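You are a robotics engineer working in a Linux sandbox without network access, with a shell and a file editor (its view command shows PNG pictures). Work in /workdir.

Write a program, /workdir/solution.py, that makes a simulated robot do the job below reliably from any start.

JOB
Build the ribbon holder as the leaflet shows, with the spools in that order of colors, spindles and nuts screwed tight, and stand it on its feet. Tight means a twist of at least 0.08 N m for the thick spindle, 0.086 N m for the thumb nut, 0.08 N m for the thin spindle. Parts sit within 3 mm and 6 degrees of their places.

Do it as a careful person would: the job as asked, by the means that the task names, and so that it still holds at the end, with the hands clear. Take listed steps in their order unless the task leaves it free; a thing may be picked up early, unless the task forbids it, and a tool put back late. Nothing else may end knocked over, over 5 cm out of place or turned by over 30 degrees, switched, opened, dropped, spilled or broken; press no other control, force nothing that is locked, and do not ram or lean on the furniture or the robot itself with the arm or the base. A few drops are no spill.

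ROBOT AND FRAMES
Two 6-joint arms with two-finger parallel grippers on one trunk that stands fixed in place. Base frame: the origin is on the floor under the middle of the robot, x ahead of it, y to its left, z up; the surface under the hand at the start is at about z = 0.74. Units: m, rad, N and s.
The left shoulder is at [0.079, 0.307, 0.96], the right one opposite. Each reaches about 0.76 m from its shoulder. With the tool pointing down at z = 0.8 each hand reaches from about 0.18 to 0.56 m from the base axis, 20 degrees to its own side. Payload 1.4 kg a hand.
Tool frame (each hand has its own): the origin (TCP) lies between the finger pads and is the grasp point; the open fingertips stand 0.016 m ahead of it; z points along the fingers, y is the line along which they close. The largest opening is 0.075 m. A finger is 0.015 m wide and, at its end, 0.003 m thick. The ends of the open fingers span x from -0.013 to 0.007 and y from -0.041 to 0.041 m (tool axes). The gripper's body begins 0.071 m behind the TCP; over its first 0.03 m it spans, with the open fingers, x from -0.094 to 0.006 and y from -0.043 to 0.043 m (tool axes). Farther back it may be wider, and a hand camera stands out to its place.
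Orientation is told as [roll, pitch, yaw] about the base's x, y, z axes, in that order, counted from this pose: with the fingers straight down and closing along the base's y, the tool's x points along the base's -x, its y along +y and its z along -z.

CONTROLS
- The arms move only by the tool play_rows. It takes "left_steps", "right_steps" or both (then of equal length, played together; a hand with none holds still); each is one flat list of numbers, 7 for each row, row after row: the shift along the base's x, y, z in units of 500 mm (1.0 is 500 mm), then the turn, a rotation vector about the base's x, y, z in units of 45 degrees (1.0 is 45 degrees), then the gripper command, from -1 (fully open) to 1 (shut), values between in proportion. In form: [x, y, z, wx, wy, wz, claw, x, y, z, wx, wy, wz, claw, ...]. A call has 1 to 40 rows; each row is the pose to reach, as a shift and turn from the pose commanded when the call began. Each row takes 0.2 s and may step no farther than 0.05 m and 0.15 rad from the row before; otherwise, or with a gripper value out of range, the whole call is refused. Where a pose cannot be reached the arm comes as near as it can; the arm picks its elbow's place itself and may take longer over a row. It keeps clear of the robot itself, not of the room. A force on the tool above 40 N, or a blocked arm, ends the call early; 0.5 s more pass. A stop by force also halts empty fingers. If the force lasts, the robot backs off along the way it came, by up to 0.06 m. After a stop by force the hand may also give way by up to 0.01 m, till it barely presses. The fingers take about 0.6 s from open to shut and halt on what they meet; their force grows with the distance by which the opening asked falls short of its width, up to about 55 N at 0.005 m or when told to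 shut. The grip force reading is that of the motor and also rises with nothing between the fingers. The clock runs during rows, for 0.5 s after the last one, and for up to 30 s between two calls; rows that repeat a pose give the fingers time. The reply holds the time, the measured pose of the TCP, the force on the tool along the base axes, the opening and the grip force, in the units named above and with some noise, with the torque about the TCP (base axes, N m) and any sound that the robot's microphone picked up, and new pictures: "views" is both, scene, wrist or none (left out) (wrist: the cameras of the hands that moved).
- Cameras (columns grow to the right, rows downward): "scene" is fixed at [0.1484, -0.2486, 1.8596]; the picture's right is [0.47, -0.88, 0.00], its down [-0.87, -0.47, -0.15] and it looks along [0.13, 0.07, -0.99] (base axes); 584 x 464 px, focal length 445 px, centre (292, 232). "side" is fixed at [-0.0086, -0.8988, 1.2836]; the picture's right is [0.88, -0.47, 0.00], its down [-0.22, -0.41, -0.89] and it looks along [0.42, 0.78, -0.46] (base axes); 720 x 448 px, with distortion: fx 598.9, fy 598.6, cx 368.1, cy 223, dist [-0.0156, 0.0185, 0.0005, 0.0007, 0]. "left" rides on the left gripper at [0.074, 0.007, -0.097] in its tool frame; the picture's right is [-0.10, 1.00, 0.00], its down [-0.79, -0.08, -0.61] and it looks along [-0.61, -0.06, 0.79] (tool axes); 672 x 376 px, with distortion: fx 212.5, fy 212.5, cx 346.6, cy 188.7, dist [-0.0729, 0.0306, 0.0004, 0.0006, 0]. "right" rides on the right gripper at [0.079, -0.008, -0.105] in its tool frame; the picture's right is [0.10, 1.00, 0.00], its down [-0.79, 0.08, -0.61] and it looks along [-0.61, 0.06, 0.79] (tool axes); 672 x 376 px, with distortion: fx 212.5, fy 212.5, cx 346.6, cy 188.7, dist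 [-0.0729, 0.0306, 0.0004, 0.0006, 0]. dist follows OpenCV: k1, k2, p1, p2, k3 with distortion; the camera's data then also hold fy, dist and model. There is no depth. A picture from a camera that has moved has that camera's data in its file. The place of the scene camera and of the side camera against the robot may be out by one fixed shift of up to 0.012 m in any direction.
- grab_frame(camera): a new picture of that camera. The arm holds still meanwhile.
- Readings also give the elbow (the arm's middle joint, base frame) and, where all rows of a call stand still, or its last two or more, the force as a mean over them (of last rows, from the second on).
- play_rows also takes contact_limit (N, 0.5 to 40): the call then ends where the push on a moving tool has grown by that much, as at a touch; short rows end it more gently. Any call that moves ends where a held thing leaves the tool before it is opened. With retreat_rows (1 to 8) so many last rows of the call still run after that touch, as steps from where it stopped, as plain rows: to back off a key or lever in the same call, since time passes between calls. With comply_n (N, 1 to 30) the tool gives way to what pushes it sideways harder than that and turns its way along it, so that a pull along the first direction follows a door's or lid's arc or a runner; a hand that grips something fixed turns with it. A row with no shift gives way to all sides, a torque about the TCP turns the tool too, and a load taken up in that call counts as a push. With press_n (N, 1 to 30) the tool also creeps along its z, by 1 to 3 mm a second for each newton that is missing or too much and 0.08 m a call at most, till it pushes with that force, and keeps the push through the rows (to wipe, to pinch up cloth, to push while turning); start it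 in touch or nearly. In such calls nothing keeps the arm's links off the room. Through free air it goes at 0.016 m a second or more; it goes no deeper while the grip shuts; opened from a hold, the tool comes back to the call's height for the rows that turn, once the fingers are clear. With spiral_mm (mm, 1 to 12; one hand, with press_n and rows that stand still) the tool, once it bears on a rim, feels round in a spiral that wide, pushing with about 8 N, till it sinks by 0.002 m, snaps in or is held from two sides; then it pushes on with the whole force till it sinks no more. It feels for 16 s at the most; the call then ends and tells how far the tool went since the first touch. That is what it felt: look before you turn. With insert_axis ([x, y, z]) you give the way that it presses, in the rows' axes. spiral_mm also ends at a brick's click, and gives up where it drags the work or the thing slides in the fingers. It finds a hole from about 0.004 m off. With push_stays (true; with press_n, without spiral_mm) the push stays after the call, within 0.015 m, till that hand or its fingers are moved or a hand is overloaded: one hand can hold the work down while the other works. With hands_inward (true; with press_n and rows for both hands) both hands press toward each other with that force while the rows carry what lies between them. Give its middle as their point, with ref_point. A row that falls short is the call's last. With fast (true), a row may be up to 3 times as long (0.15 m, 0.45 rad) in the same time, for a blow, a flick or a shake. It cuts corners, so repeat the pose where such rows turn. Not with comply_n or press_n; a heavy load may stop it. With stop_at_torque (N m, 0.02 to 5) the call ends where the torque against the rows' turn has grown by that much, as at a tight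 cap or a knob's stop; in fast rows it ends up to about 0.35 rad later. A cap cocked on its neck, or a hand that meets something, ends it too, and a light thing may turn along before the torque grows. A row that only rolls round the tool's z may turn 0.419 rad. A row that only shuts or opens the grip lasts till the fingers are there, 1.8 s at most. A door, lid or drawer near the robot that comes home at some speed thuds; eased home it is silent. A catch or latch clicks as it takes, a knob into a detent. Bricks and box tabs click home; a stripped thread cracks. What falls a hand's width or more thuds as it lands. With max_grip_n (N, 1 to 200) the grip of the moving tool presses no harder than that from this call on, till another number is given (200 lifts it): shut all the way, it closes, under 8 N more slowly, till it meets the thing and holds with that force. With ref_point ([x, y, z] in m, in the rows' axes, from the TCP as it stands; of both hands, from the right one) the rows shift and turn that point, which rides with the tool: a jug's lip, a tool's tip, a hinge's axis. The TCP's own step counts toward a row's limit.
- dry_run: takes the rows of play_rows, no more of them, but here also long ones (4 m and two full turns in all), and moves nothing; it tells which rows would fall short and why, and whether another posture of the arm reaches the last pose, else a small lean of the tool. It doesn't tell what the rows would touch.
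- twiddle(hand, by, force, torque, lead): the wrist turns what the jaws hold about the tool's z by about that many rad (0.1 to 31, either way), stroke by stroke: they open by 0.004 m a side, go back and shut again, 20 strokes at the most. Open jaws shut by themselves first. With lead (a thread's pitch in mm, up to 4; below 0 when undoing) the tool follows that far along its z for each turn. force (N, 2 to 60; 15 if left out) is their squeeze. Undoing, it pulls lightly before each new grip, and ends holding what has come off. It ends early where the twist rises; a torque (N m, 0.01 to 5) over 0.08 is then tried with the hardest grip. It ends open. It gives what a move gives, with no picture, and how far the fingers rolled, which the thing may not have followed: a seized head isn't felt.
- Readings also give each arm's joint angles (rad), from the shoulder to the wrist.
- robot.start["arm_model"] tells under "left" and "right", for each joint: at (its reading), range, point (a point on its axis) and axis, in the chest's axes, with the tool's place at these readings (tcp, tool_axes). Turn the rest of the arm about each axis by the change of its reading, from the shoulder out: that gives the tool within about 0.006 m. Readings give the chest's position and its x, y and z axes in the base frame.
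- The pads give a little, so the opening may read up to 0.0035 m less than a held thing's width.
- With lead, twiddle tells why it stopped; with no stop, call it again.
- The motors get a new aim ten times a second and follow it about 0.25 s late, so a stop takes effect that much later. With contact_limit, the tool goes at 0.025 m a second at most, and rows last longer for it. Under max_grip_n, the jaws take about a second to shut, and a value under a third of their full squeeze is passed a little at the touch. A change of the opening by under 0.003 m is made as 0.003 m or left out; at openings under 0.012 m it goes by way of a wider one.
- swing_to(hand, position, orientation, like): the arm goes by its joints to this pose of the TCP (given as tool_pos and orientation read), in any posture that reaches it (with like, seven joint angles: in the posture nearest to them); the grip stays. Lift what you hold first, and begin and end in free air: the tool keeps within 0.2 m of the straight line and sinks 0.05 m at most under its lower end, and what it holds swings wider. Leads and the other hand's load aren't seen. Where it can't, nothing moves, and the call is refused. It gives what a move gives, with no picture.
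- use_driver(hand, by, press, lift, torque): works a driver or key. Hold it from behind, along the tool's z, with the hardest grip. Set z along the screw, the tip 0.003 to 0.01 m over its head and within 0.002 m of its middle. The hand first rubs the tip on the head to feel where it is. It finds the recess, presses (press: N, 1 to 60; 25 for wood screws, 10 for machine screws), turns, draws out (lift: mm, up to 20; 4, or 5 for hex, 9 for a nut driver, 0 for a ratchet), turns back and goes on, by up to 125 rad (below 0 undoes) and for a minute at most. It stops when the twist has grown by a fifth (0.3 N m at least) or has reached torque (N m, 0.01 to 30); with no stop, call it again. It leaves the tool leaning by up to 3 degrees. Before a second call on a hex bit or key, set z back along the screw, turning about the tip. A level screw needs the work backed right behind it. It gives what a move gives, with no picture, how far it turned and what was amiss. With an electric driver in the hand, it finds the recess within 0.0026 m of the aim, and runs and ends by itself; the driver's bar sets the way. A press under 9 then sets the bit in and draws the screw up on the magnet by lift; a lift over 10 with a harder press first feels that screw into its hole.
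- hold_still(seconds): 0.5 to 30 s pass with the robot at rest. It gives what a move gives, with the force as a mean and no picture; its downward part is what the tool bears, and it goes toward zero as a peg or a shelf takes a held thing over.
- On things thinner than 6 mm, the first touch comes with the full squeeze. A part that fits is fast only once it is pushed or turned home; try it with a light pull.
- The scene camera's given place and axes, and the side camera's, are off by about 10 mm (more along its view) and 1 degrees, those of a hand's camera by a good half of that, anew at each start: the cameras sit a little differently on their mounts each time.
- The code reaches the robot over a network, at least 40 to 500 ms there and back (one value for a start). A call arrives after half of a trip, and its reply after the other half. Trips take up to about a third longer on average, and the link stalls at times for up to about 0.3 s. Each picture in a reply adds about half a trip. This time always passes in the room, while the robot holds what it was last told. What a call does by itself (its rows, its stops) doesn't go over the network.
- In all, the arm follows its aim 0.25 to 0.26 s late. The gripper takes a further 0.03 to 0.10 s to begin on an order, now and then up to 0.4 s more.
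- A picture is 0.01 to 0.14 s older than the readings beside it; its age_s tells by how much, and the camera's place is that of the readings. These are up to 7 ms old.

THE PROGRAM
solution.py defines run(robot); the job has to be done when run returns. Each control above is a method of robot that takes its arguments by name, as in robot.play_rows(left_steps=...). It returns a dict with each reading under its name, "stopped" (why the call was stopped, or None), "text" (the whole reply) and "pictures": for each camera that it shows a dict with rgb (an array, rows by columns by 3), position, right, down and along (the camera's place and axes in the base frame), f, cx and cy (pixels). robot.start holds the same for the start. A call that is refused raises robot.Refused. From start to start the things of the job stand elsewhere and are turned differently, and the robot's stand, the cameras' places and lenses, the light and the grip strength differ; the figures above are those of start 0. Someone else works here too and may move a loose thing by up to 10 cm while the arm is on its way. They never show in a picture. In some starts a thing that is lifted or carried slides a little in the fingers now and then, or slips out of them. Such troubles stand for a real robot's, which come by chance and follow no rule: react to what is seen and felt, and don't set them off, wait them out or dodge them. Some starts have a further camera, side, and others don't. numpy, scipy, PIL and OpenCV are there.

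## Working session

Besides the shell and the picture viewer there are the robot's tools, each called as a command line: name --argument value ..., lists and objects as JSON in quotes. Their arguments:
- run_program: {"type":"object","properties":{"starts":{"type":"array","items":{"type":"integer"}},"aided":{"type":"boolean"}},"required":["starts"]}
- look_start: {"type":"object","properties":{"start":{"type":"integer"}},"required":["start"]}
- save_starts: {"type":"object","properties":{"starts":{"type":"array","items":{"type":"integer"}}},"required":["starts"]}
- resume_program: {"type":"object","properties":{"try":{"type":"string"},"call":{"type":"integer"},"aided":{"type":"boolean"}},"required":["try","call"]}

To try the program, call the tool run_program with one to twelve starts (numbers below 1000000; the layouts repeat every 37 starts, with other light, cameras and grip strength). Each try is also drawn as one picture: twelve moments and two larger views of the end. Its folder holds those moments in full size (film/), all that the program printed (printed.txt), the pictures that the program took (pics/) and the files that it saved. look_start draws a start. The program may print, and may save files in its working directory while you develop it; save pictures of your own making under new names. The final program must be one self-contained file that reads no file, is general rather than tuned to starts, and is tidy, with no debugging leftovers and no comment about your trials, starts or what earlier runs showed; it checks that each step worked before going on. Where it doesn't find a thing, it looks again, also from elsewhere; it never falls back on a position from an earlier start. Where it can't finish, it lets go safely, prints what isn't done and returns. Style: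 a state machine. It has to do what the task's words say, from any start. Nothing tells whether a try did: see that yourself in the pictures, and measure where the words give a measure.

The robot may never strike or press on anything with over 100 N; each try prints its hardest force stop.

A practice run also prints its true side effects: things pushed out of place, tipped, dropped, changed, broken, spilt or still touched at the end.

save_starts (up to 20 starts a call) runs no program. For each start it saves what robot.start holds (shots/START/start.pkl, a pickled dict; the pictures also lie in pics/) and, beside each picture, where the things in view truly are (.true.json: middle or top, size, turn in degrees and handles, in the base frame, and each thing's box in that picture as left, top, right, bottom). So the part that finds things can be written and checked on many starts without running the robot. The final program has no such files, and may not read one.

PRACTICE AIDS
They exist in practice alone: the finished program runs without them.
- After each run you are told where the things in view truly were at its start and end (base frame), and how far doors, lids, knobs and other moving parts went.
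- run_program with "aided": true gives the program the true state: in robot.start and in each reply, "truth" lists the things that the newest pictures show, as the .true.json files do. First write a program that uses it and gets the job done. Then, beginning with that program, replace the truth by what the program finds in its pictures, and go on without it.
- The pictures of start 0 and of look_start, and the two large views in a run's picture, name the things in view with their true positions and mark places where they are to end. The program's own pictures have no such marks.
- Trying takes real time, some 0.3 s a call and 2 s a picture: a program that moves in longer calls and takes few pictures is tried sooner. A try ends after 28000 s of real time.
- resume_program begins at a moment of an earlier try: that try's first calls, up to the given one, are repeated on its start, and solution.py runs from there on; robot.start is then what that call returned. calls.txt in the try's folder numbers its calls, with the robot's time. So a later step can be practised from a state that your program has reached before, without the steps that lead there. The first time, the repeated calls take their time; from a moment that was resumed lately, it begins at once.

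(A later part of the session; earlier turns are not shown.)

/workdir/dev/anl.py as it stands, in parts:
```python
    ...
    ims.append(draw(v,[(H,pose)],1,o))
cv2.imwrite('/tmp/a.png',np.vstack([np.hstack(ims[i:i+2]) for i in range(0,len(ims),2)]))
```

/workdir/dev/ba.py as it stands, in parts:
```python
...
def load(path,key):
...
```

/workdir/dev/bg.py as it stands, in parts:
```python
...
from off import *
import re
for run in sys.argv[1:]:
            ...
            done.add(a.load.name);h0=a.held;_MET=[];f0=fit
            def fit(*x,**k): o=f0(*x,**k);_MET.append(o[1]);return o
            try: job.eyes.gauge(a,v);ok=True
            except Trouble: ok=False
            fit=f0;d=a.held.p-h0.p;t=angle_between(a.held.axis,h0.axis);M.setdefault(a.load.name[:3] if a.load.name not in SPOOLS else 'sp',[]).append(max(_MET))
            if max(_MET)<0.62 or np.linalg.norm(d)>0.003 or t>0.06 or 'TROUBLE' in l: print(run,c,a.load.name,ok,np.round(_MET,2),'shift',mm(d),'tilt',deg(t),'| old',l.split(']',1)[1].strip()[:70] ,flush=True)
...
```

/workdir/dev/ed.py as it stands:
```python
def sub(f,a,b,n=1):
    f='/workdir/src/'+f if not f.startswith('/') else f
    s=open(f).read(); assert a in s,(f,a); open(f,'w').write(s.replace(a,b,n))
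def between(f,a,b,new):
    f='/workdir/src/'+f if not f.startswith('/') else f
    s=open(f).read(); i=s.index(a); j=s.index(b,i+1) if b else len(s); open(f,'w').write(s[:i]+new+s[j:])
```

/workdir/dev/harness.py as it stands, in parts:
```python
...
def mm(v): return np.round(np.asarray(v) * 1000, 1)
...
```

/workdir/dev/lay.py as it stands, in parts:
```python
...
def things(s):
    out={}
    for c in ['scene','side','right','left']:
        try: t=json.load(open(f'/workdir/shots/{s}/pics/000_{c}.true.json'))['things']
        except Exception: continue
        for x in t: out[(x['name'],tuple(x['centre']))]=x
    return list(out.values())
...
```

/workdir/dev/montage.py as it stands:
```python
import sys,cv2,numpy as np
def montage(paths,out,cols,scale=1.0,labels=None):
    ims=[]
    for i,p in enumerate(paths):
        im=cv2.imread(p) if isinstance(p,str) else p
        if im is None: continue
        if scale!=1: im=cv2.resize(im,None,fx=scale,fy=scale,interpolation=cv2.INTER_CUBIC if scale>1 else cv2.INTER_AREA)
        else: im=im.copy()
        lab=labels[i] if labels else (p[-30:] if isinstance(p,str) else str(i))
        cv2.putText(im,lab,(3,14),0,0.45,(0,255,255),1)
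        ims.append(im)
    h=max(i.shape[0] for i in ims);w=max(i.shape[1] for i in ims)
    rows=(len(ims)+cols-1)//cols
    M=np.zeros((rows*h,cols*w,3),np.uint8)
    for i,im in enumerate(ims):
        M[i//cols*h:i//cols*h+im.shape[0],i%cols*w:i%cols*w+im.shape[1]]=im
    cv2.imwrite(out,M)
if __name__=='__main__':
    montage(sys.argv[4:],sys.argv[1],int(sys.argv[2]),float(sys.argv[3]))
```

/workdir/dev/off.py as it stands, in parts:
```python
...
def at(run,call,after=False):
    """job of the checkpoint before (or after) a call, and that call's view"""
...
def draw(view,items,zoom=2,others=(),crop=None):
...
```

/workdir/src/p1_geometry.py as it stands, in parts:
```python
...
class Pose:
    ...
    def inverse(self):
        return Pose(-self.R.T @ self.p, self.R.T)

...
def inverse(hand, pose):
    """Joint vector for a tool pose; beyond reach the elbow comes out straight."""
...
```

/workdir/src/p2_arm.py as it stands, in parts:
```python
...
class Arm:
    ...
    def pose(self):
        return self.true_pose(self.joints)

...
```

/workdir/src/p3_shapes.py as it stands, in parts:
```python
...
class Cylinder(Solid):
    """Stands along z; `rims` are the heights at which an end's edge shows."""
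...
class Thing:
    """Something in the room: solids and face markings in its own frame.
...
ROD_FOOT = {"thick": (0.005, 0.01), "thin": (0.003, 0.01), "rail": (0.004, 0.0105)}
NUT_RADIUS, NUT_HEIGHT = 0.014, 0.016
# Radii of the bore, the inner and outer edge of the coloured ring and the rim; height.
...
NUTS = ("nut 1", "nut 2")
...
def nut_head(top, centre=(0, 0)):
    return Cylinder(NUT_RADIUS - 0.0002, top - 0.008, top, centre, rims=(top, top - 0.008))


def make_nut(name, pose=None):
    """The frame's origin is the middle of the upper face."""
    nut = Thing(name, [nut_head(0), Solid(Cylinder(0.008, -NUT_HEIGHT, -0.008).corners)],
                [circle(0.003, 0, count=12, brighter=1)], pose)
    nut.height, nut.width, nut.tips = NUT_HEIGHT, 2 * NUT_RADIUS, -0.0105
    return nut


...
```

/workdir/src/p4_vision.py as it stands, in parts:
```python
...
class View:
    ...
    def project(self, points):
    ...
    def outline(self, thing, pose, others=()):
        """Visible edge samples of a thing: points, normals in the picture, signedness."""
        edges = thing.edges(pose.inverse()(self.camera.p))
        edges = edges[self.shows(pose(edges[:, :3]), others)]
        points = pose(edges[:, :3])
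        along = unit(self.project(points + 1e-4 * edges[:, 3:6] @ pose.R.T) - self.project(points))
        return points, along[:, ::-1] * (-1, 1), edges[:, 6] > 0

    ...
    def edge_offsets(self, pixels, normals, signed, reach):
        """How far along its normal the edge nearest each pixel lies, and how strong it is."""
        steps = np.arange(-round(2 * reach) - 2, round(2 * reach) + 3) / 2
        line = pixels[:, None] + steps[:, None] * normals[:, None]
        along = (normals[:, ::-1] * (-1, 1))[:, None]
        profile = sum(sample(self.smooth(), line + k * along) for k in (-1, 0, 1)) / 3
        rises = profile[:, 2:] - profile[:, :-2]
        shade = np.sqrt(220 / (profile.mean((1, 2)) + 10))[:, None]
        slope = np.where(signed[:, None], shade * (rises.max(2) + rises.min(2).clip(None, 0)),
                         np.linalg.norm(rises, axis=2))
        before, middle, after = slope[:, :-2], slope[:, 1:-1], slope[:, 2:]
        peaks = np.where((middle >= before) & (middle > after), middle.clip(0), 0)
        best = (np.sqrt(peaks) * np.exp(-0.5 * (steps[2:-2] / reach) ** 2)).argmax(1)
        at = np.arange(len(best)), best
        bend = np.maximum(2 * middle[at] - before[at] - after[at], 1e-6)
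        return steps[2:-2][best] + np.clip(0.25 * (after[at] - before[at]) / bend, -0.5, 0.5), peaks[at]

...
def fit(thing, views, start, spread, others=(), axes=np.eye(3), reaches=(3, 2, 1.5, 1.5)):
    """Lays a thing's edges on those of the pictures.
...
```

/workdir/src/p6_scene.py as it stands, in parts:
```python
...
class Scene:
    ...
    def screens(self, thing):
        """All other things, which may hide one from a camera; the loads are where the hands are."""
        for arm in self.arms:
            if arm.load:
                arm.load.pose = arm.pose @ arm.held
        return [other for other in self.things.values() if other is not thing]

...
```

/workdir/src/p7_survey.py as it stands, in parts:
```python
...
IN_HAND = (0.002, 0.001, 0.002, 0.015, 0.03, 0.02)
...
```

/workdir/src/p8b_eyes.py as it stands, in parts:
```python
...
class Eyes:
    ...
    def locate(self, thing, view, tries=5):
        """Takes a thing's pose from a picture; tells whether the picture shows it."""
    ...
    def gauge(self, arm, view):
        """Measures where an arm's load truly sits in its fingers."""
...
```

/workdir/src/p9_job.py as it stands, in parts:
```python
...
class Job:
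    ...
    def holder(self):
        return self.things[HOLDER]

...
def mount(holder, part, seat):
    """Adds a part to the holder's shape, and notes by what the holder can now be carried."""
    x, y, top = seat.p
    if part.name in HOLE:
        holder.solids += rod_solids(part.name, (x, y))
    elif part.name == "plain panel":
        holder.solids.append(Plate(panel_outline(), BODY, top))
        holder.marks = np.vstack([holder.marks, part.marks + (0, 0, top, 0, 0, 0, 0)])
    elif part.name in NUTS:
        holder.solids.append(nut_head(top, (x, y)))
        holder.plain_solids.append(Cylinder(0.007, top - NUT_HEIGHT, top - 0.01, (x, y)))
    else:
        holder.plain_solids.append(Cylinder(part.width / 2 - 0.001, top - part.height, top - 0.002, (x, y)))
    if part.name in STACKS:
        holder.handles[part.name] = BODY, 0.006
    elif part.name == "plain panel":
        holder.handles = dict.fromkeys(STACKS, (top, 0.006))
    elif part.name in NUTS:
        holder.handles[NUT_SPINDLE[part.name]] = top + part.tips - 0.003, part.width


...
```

```bash
cd /workdir/dev; sed -i 's/^import re$/import re,off/; s/            def fit(\*x,\*\*k): o=f0(\*x,\*\*k);_MET.append(o\[1\]);return o/            def f1(*x,**k): o=f0(*x,**k);_MET.append(o[1]);return o\n            off.fit=f1/; s/            fit=f0;d=/            off.fit=f0;d=/' bg.py
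(timeout 560 python3 bg.py 034_start3 034_start4 033_start55 034_start0 034_start1 033_start40 033_start47 033_start42 033_start38 > /tmp/o1.txt 2>&1 &) ; timeout 560 python3 bg.py 033_start37 033_start39 033_start44 033_start45 034_start5 034_start2 033_start59 033_start62 033_start69 > /tmp/o2.txt 2>&1; sleep 10; cat /tmp/o1.txt /tmp/o2.txt | cut -c1-170
```

```text
034_start3 699 nut 2 true tilt 42 old [ -2.1 -41.9] new 42 met 0.69 range 0.21
034_start3 719 nut 2 true tilt 42 old [  0.4 -14.8] new 40 met 0.90 range 0.20
# 034_start3 {'thi': 0.82, 'rai': 0.7, 'sp': 0.94, 'lying': 0.87, 'nut': 0.81}
034_start4 142 thick True [0.53 0.44] shift [ 1.   0.7 -0.4] tilt 0.7 | old gauge thick [-2.6  0.7 99.5] axis [ 0.0027 -0.0116 -0.9999] 0.53/77 0.
034_start4 151 thick True [0.54 0.43] shift [-0.4 -0.5 -0.3] tilt 0.6 | old gauge thick [-3.   0.2 99.2] axis [ 0.0119 -0.0066 -0.9999] 0.54/76 0.
034_start4 358 pink True [0.6  0.44] shift [ 0.5 -0.3 -0.4] tilt 0.1 | old gauge pink [-2.8 -0.3  0.5] axis [-0.0086 -0.0004 -1.    ] 0.91/64 0.6
034_start4 655 nut 1 True [0.77 0.95] shift [ 3.7 -0.8 -5.2] tilt 3.3 | old gauge nut 1 [-3.  -0.4  6.7] axis [ 0.0005 -0.0012 -1.    ] 0.93/30 0.
034_start4 758 nut 2 true tilt 38 old [-17.6 -36. ] new 15 met 0.88 range 0.21
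034_start4 766 nut 2 true tilt 38 old [  0.6 -40.8] new 15 met 0.86 range 0.21
034_start4 771 nut 2 true tilt 38 old [ -0.5 -40.1] new 40 met 0.77 range 0.21
# 034_start4 {'thi': 0.54, 'rai': 0.78, 'sp': 0.92, 'lying': 0.88, 'nut': 0.89}
# 033_start55 {'thi': 0.72, 'rai': 0.73, 'sp': 0.92, 'lying': 0.88}
034_start0 269 pink True [0.57 0.24] shift [-0.1 -0.7 -1. ] tilt 1.7 | old gauge pink [-3.5 -0.6 -6.6] axis [ 0.0332  0.0002 -0.9994] 0.97/64 0.5
034_start0 311 orange True [0.25 0.87] shift [ 0.4 -0.3  3.8] tilt 4.1 | old gauge orange [-1.9 -0.4  2.7] axis [ 0.009   0.0009 -1.    ] 1.00/64 0
034_start0 809 nut 2 true tilt 0 old [-0.  0.] new 0 met 0.72 range 0.19
034_start0 815 nut 2 True [0.26 0.81] shift [ 1.4 -0.3  3.4] tilt 3.5 | old gauge nut 2 [-5.9 -0.2 14.8] axis [ 0.1554 -0.0002 -0.9878] 0.03/30 0.
034_start0 817 nut 2 True [0.23 0.81] shift [ 3.3 -0.6  2. ] tilt 2.6 | old gauge nut 2 [-5.4 -0.2 15. ] axis [ 0.1561 -0.0009 -0.9877] 0.93/30 0.
# 034_start0 {'thi': 0.77, 'rai': 0.64, 'sp': 0.87, 'lying': 0.77, 'nut': 0.81}
034_start1 300 pink True [0.54 0.32] shift [-1.  -0.2 -1.5] tilt 0.3 | old gauge pink [-3.8 -0.1 -1.3] axis [-0.0039  0.0006 -1.    ] 1.00/64 0.7
# 034_start1 {'thi': 0.89, 'rai': 0.79, 'sp': 0.94, 'lying': 0.89, 'nut': 0.76}
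033_start40 329 pink True [0.65 0.49] shift [-0.1  0.5 -1.2] tilt 0.5 | old TROUBLE slip_on ['pink'] the pink is not to be seen in the fingers
# 033_start40 {'thi': 0.66, 'rai': 0.79, 'sp': 0.65}
033_start47 328 pink True [0.49 0.27] shift [ 1.6 -0.9 -1.4] tilt 2.5 | old TROUBLE slip_on ['pink'] the pink is not to be seen in the fingers
# 033_start47 {'thi': 0.76, 'rai': 0.91, 'sp': 0.49}
033_start42 305 pink True [0.62 0.61] shift [-0.2 -0.2 -1.2] tilt 0.2 | old TROUBLE slip_on ['pink'] the pink is not to be seen in the fingers
# 033_start42 {'thi': 0.74, 'rai': 0.89, 'sp': 0.67}
# 033_start38 {'thi': 0.78, 'rai': 0.8, 'sp': 0.89}
# 033_start37 {'thi': 0.85, 'rai': 0.69, 'sp': 0.91, 'lying': 0.9, 'nut': 0.87}
033_start39 194 thin True [0.61 0.56] shift [-0.   0.3  0.4] tilt 0.4 | old gauge thin [ -2.4   0.3 100.9] axis [-0.0049 -0.0043 -1.    ] 0.61/70 
033_start39 687 nut 2 True [0.75 0.9 ] shift [ 3.9  0.1 -6.6] tilt 3.5 | old gauge nut 2 [-3.9  0.5  5. ] axis [-0.0004  0.0002 -1.    ] 0.96/28 0.
# 033_start39 {'lying': 0.88, 'thi': 0.62, 'rai': 0.82, 'sp': 0.87, 'nut': 0.87}
033_start44 600 yellow True [0.2 0.8] shift [3.3 0.3 2.1] tilt 2.9 | old gauge yellow [ 0.2  0.3 -1.5] axis [ 0.0497  0.0001 -0.9988] 1.00/64 0
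# 033_start44 {'thi': 0.84, 'rai': 0.79, 'sp': 0.88, 'lying': 0.88, 'nut': 0.83}
033_start45 124 thick True [0.6 0.6] shift [-0.3 -0.2  0.2] tilt 0.7 | old gauge thick [-3.  -0.2 99.8] axis [-0.0059  0.0098 -0.9999] 0.60/77 0.
033_start45 220 thin True [0.44 0.44] shift [ 1.4  0.7 -0.1] tilt 0.7 | old TROUBLE start_thread ['thin'] the thin is not to be seen in the finger
033_start45 225 thin True [0.51 0.49] shift [ 1.2  1.1 -0.1] tilt 0.9 | old gauge thin [ -1.9   1.1 100.3] axis [-0.0073 -0.0131 -0.9999] 0.51/65 
033_start45 346 pink True [0.44 0.21] shift [ 1.1  0.8 -1.7] tilt 1.9 | old gauge pink [-2.8  0.8 -0.2] axis [ 0.031   0.0004 -0.9995] 1.00/64 0.5
033_start45 763 nut 2 true tilt 42 old [2.7 5.9] new 33 met 0.81 range 0.19
033_start45 768 nut 2 True [0.33 0.86] shift [0.3 1.2 0.1] tilt 28.9 | old TROUBLE start_thread ['nut 2'] the nut 2 is not to be seen in the fing
# 033_start45 {'lying': 0.84, 'thi': 0.51, 'rai': 0.81, 'sp': 0.83, 'nut': 0.82}
# 034_start5 {'thi': 0.77, 'rai': 0.8, 'sp': 0.89, 'lying': 0.81, 'nut': 0.82}
034_start2 108 thick True [0.54 0.7 ] shift [ 0.9 -1.4  7.9] tilt 1.9 | old gauge thick [ -1.7  -1.4 107.7] axis [ 0.0336  0.0024 -0.9994] 0.54/78
034_start2 321 pink True [0.59 0.59] shift [ 0.5  0.1 -0.6] tilt 0.3 | old gauge pink [-2.9  0.1  2.4] axis [-0.0028 -0.0015 -1.    ] 1.00/64 0.6
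# 034_start2 {'lying': 0.88, 'thi': 0.68, 'rai': 0.81, 'sp': 0.95, 'nut': 0.75}
033_start59 95 thick True [0.54 0.49] shift [ 0.3 -0.6  0.5] tilt 0.6 | old gauge thick [ -1.7  -0.6 100.5] axis [ 0.0059  0.0095 -0.9999] 0.54/81
# 033_start59 {'thi': 0.59, 'rai': 0.81, 'sp': 0.94, 'lying': 0.86, 'nut': 0.74}
033_start62 325 pink True [0.55 0.21] shift [-0.3  0.4  0.7] tilt 0.0 | old gauge pink [-2.9  0.4  4.6] axis [-0.0034  0.0013 -1.    ] 1.00/64 0.5
033_start62 704 nut 1 True [0.77 0.9 ] shift [ 2.9  0.4 -3.9] tilt 3.1 | old gauge nut 1 [-2.4  0.5  2.4] axis [ 0.0014  0.0005 -1.    ] 0.77/30 0.
# 033_start62 {'lying': 0.92, 'thi': 0.77, 'rai': 0.68, 'sp': 0.87, 'nut': 0.85}
033_start69 430 blue True [0.17 0.92] shift [0.7 0.7 6.5] tilt 2.1 | old gauge blue [-2.8  0.7  1.3] axis [ 0.0319  0.0019 -0.9995] 1.00/64 0.2
# 033_start69 {'thi': 0.78, 'rai': 0.73, 'sp': 0.92}
```

```bash
cd /workdir/dev; cat > t2.py <<'E'
from off import *
ims=[]
for run,c in (('034_start4',655),('033_start39',687),('034_start0',815),('033_start45',346)):
    job,v=at(run,c);a=job.right;th=a.load;O=job.scene.screens(th)
    p,m,n=fit(th,[v],a.pose@a.held,IN_HAND,O,a.pose.R)
    if run=='034_start0': job.eyes.gauge(a,v);p=a.pose@a.held
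    ims.append(draw(v,[(th,p)],6 if th.name in NUTS else 4,O,crop=400))
    if th.name=='pink':
        pts,n,s=v.outline(th,p,O);o,w=v.edge_offsets(v.project(pts),n,s,1.5);print(np.round(o,1),np.round(w))
for run,c in (('034_start4',758),('034_start3',699),('033_start45',763),('034_start0',809)):
    job,v=at(run,c);n=job.things['nut 2'];job.eyes.locate(n,v)
    ims.append(draw(v,[(n,n.pose)],8,crop=400))
cv2.imwrite('/tmp/a.png',np.vstack([np.hstack(ims[:4]),np.hstack(ims[4:])]))
E
python3 t2.py
```

```text
[-2.  -1.4 -2.  -0.  -2.  -1.  -1.4 -2.   0.8  1.   0.8  0.2  0.6  0.8  0.3 -0.1 -0.1 -0.4  0.1  0.1  0.2  0.3  1.1  0.9  1.4  1.5  1.3 -1.  -2.   1.5  0.6 -1.7  0.   0.   0.1  0.2  0.9  1.3  1.7 -0.2  0.   0.1  0.1
  0.1  0.3  0.3  0.2  0.3  0.   0.   0.1 -0.   0.5 -0.3  0.1 -2.  -1.   1.2  0.8  0.2  0.2] [ 0.  0.  0.  2.  0.  0.  0.  0.  7.  9.  4.  4.  2.  1.  6.  7.  5.  5.  6.  6.  2.  0.  4.  4.  9. 11. 11.  0.  0.  6.  2.  1. 48. 47. 50. 47. 50. 51. 42. 16. 19. 22. 19. 20. 18. 19. 20. 19. 19. 17. 18. 20.  4.  5.
  2.  0.  0. 60. 49. 44. 48.]
```

View /tmp/a.png

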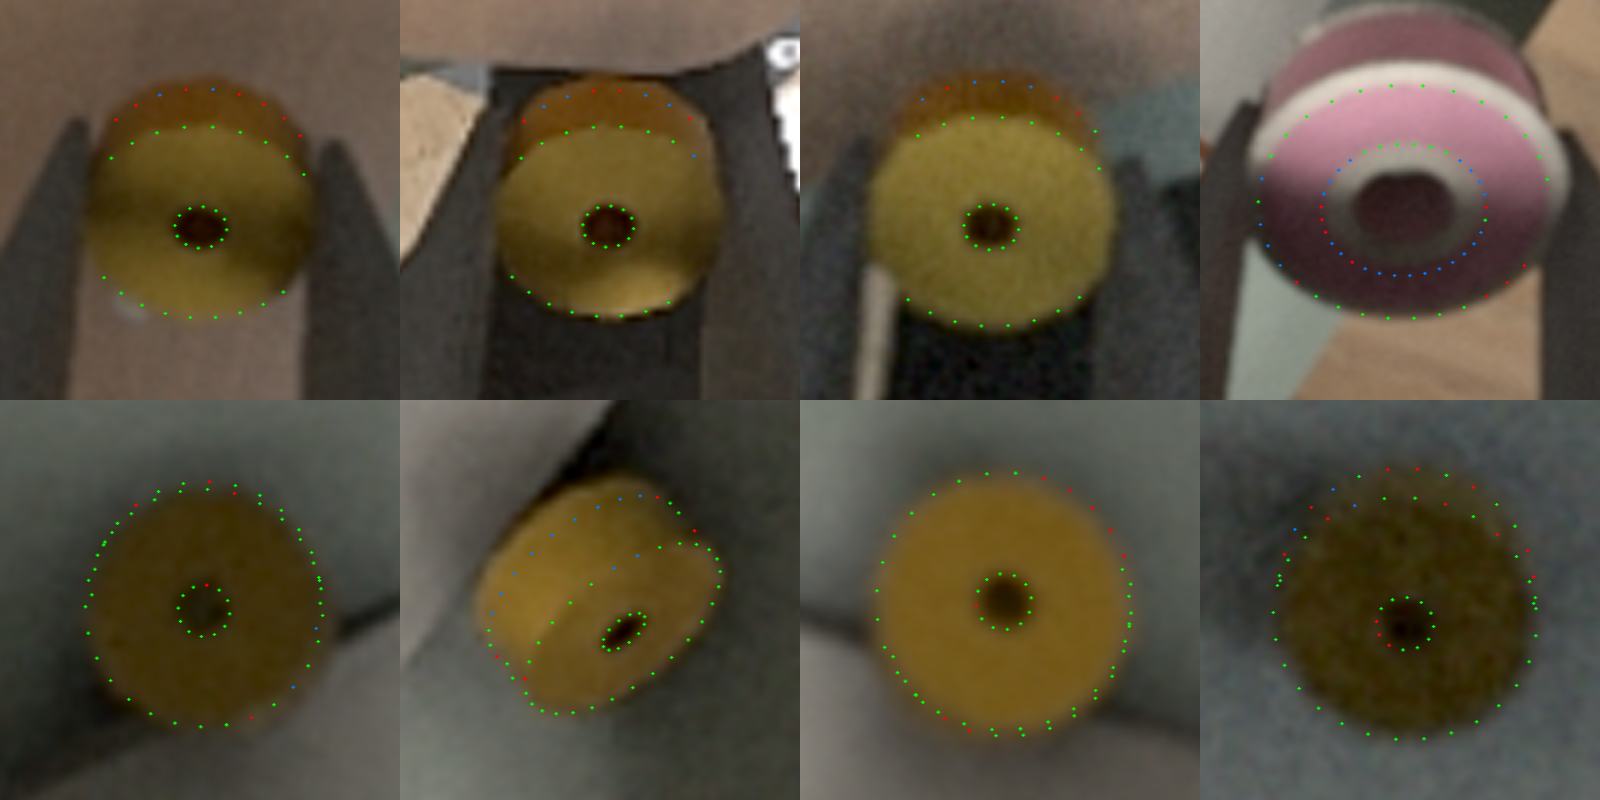

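```bash
cd /workdir/dev; cat > e1.py <<'E'
from ed import *
sub('p4_vision.py','''        rises = profile[:, 2:] - profile[:, :-2]
        shade = np.sqrt(220 / (profile.mean((1, 2)) + 10))[:, None]
        slope = np.where(signed[:, None], shade * (rises.max(2) + rises.min(2).clip(None, 0)),
                         np.linalg.norm(rises, axis=2))
''','''        rises, colour = profile[:, 2:] - profile[:, :-2], np.ptp(profile, axis=2)
        whitening = np.maximum(rises.max(2) + rises.min(2).clip(None, 0), colour[:, :-2] - colour[:, 2:])
        shade = np.sqrt(220 / (profile.mean((1, 2)) + 10))[:, None]
        slope = np.where(signed[:, None], shade * whitening, np.linalg.norm(rises, axis=2))
''')
E
python3 e1.py; cat > t2.py <<'E'
from off import *
import off
for run,c in (('033_start45',346),('033_start47',328),('033_start40',329),('034_start1',300),('033_start62',325),('034_start0',269)):
    job,v=at(run,c);a=job.right;th=a.load;O=job.scene.screens(th)
    p,m,n=fit(th,[v],a.pose@a.held,IN_HAND,O,a.pose.R);print(run,'%.2f'%m,mm((a.pose.inverse()@p).p-a.held.p))
for run,c in (('034_start4',655),('033_start39',687),('033_start62',704),('034_start5',750)):
    job,v=at(run,c);a=job.right;O=job.scene.screens(a.load);out=[]
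    for h in (0.008,0.009,0.01,0.0105,0.011,0.012):
        th=Thing('n',[Cylinder(0.0138,-h,0,rims=(0,-h))],a.load.marks[None])
        p,m,n=fit(th,[v],a.pose@a.held,IN_HAND,O,a.pose.R);pts,nn,s=v.outline(th,p,O);o,w=v.edge_offsets(v.project(pts),nn,s,1.5);out.append('%.2f/%.2f'%(m,np.sqrt(np.mean(o[w>5]**2))))
    print(run,out)
E
python3 t2.py
```

```text
033_start45 0.59 [ 1.1  0.8 -1.4]
033_start47 0.59 [ 1.2 -0.7  0.4]
033_start40 0.76 [-0.   0.4 -1. ]
034_start1 0.75 [-1.1 -0.1 -1.3]
033_start62 0.70 [-0.4  0.5  0.7]
034_start0 0.63 [-0.  -0.6 -1.1]
034_start4 ['0.77/0.59', '0.95/0.41', '1.00/0.23', '1.00/0.21', '1.00/0.22', '0.95/0.39']
033_start39 ['0.75/0.55', '0.81/0.51', '0.94/0.29', '0.94/0.30', '0.94/0.35', '0.92/0.33']
033_start62 ['0.77/0.55', '0.85/0.45', '0.92/0.39', '0.95/0.36', '0.95/0.36', '0.90/0.45']
034_start5 ['0.79/0.28', '0.79/0.65', '0.97/0.40', '1.00/0.29', '1.00/0.25', '1.00/0.26']
```

```bash
cd /workdir/dev; cat > e1.py <<'E'
from ed import *
sub('p3_shapes.py','NUT_RADIUS, NUT_HEIGHT = 0.014, 0.016','NUT_RADIUS, NUT_HEIGHT, NUT_HEAD = 0.014, 0.016, 0.0105')
sub('p3_shapes.py','top - 0.008, top, centre, rims=(top, top - 0.008))','top - NUT_HEAD, top, centre, rims=(top, top - NUT_HEAD))')
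sub('p3_shapes.py','Cylinder(0.008, -NUT_HEIGHT, -0.008)','Cylinder(0.008, -NUT_HEIGHT, -NUT_HEAD)')
sub('p3_shapes.py','2 * NUT_RADIUS, -0.0105','2 * NUT_RADIUS, -NUT_HEAD')
sub('p9_job.py','''        holder.plain_solids.append(Cylinder(0.007, top - NUT_HEIGHT, top - 0.01, (x, y)))
''','')
E
python3 e1.py; (timeout 560 python3 bg.py 034_start3 034_start4 034_start0 034_start1 033_start62 > /tmp/o1.txt 2>&1 &) ; timeout 560 python3 bg.py 033_start37 033_start39 033_start44 033_start45 034_start5 > /tmp/o2.txt 2>&1; sleep 10; cat /tmp/o1.txt /tmp/o2.txt | grep "nut" | cut -c1-170
```

```text
034_start3 699 nut 2 true tilt 42 old [ -2.1 -41.9] new 41 met 0.85 range 0.21
034_start3 719 nut 2 true tilt 42 old [  0.4 -14.8] new 37 met 0.92 range 0.20
# 034_start3 {'thi': 0.82, 'rai': 0.7, 'sp': 0.94, 'lying': 0.88, 'nut': 1.0}
034_start4 758 nut 2 true tilt 38 old [-17.6 -36. ] new 18 met 0.95 range 0.21
034_start4 766 nut 2 true tilt 38 old [  0.6 -40.8] new 18 met 0.90 range 0.21
034_start4 771 nut 2 true tilt 38 old [ -0.5 -40.1] new 39 met 0.81 range 0.21
# 034_start4 {'thi': 0.54, 'rai': 0.78, 'sp': 0.93, 'lying': 0.95, 'nut': 0.96}
034_start0 809 nut 2 true tilt 0 old [-0.  0.] new 0 met 0.71 range 0.19
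034_start0 815 nut 2 True [0.31 0.9 ] shift [-1.1 -0.3  6.8] tilt 6.2 | old gauge nut 2 [-5.9 -0.2 14.8] axis [ 0.1554 -0.0002 -0.9878] 0.03/30 0.
034_start0 817 nut 2 True [0.19 0.84] shift [-1.2 -0.3  8. ] tilt 6.0 | old gauge nut 2 [-5.4 -0.2 15. ] axis [ 0.1561 -0.0009 -0.9877] 0.93/30 0.
# 034_start0 {'thi': 0.77, 'rai': 0.64, 'sp': 0.88, 'lying': 0.82, 'nut': 0.9}
# 034_start1 {'thi': 0.89, 'rai': 0.79, 'sp': 0.94, 'lying': 0.98, 'nut': 0.97}
# 033_start62 {'lying': 0.96, 'thi': 0.77, 'rai': 0.68, 'sp': 0.87, 'nut': 0.96}
# 033_start37 {'thi': 0.85, 'rai': 0.69, 'sp': 0.91, 'lying': 0.94, 'nut': 1.0}
# 033_start39 {'lying': 0.97, 'thi': 0.62, 'rai': 0.82, 'sp': 0.89, 'nut': 0.96}
# 033_start44 {'thi': 0.84, 'rai': 0.79, 'sp': 0.88, 'lying': 0.98, 'nut': 1.0}
033_start45 763 nut 2 true tilt 42 old [2.7 5.9] new 30 met 0.86 range 0.19
033_start45 768 nut 2 True [0.28 0.82] shift [0.3 1.2 0.1] tilt 29.0 | old TROUBLE start_thread ['nut 2'] the nut 2 is not to be seen in the fing
# 033_start45 {'lying': 0.92, 'thi': 0.51, 'rai': 0.81, 'sp': 0.85, 'nut': 0.91}
# 034_start5 {'thi': 0.77, 'rai': 0.8, 'sp': 0.9, 'lying': 0.95, 'nut': 1.0}
```

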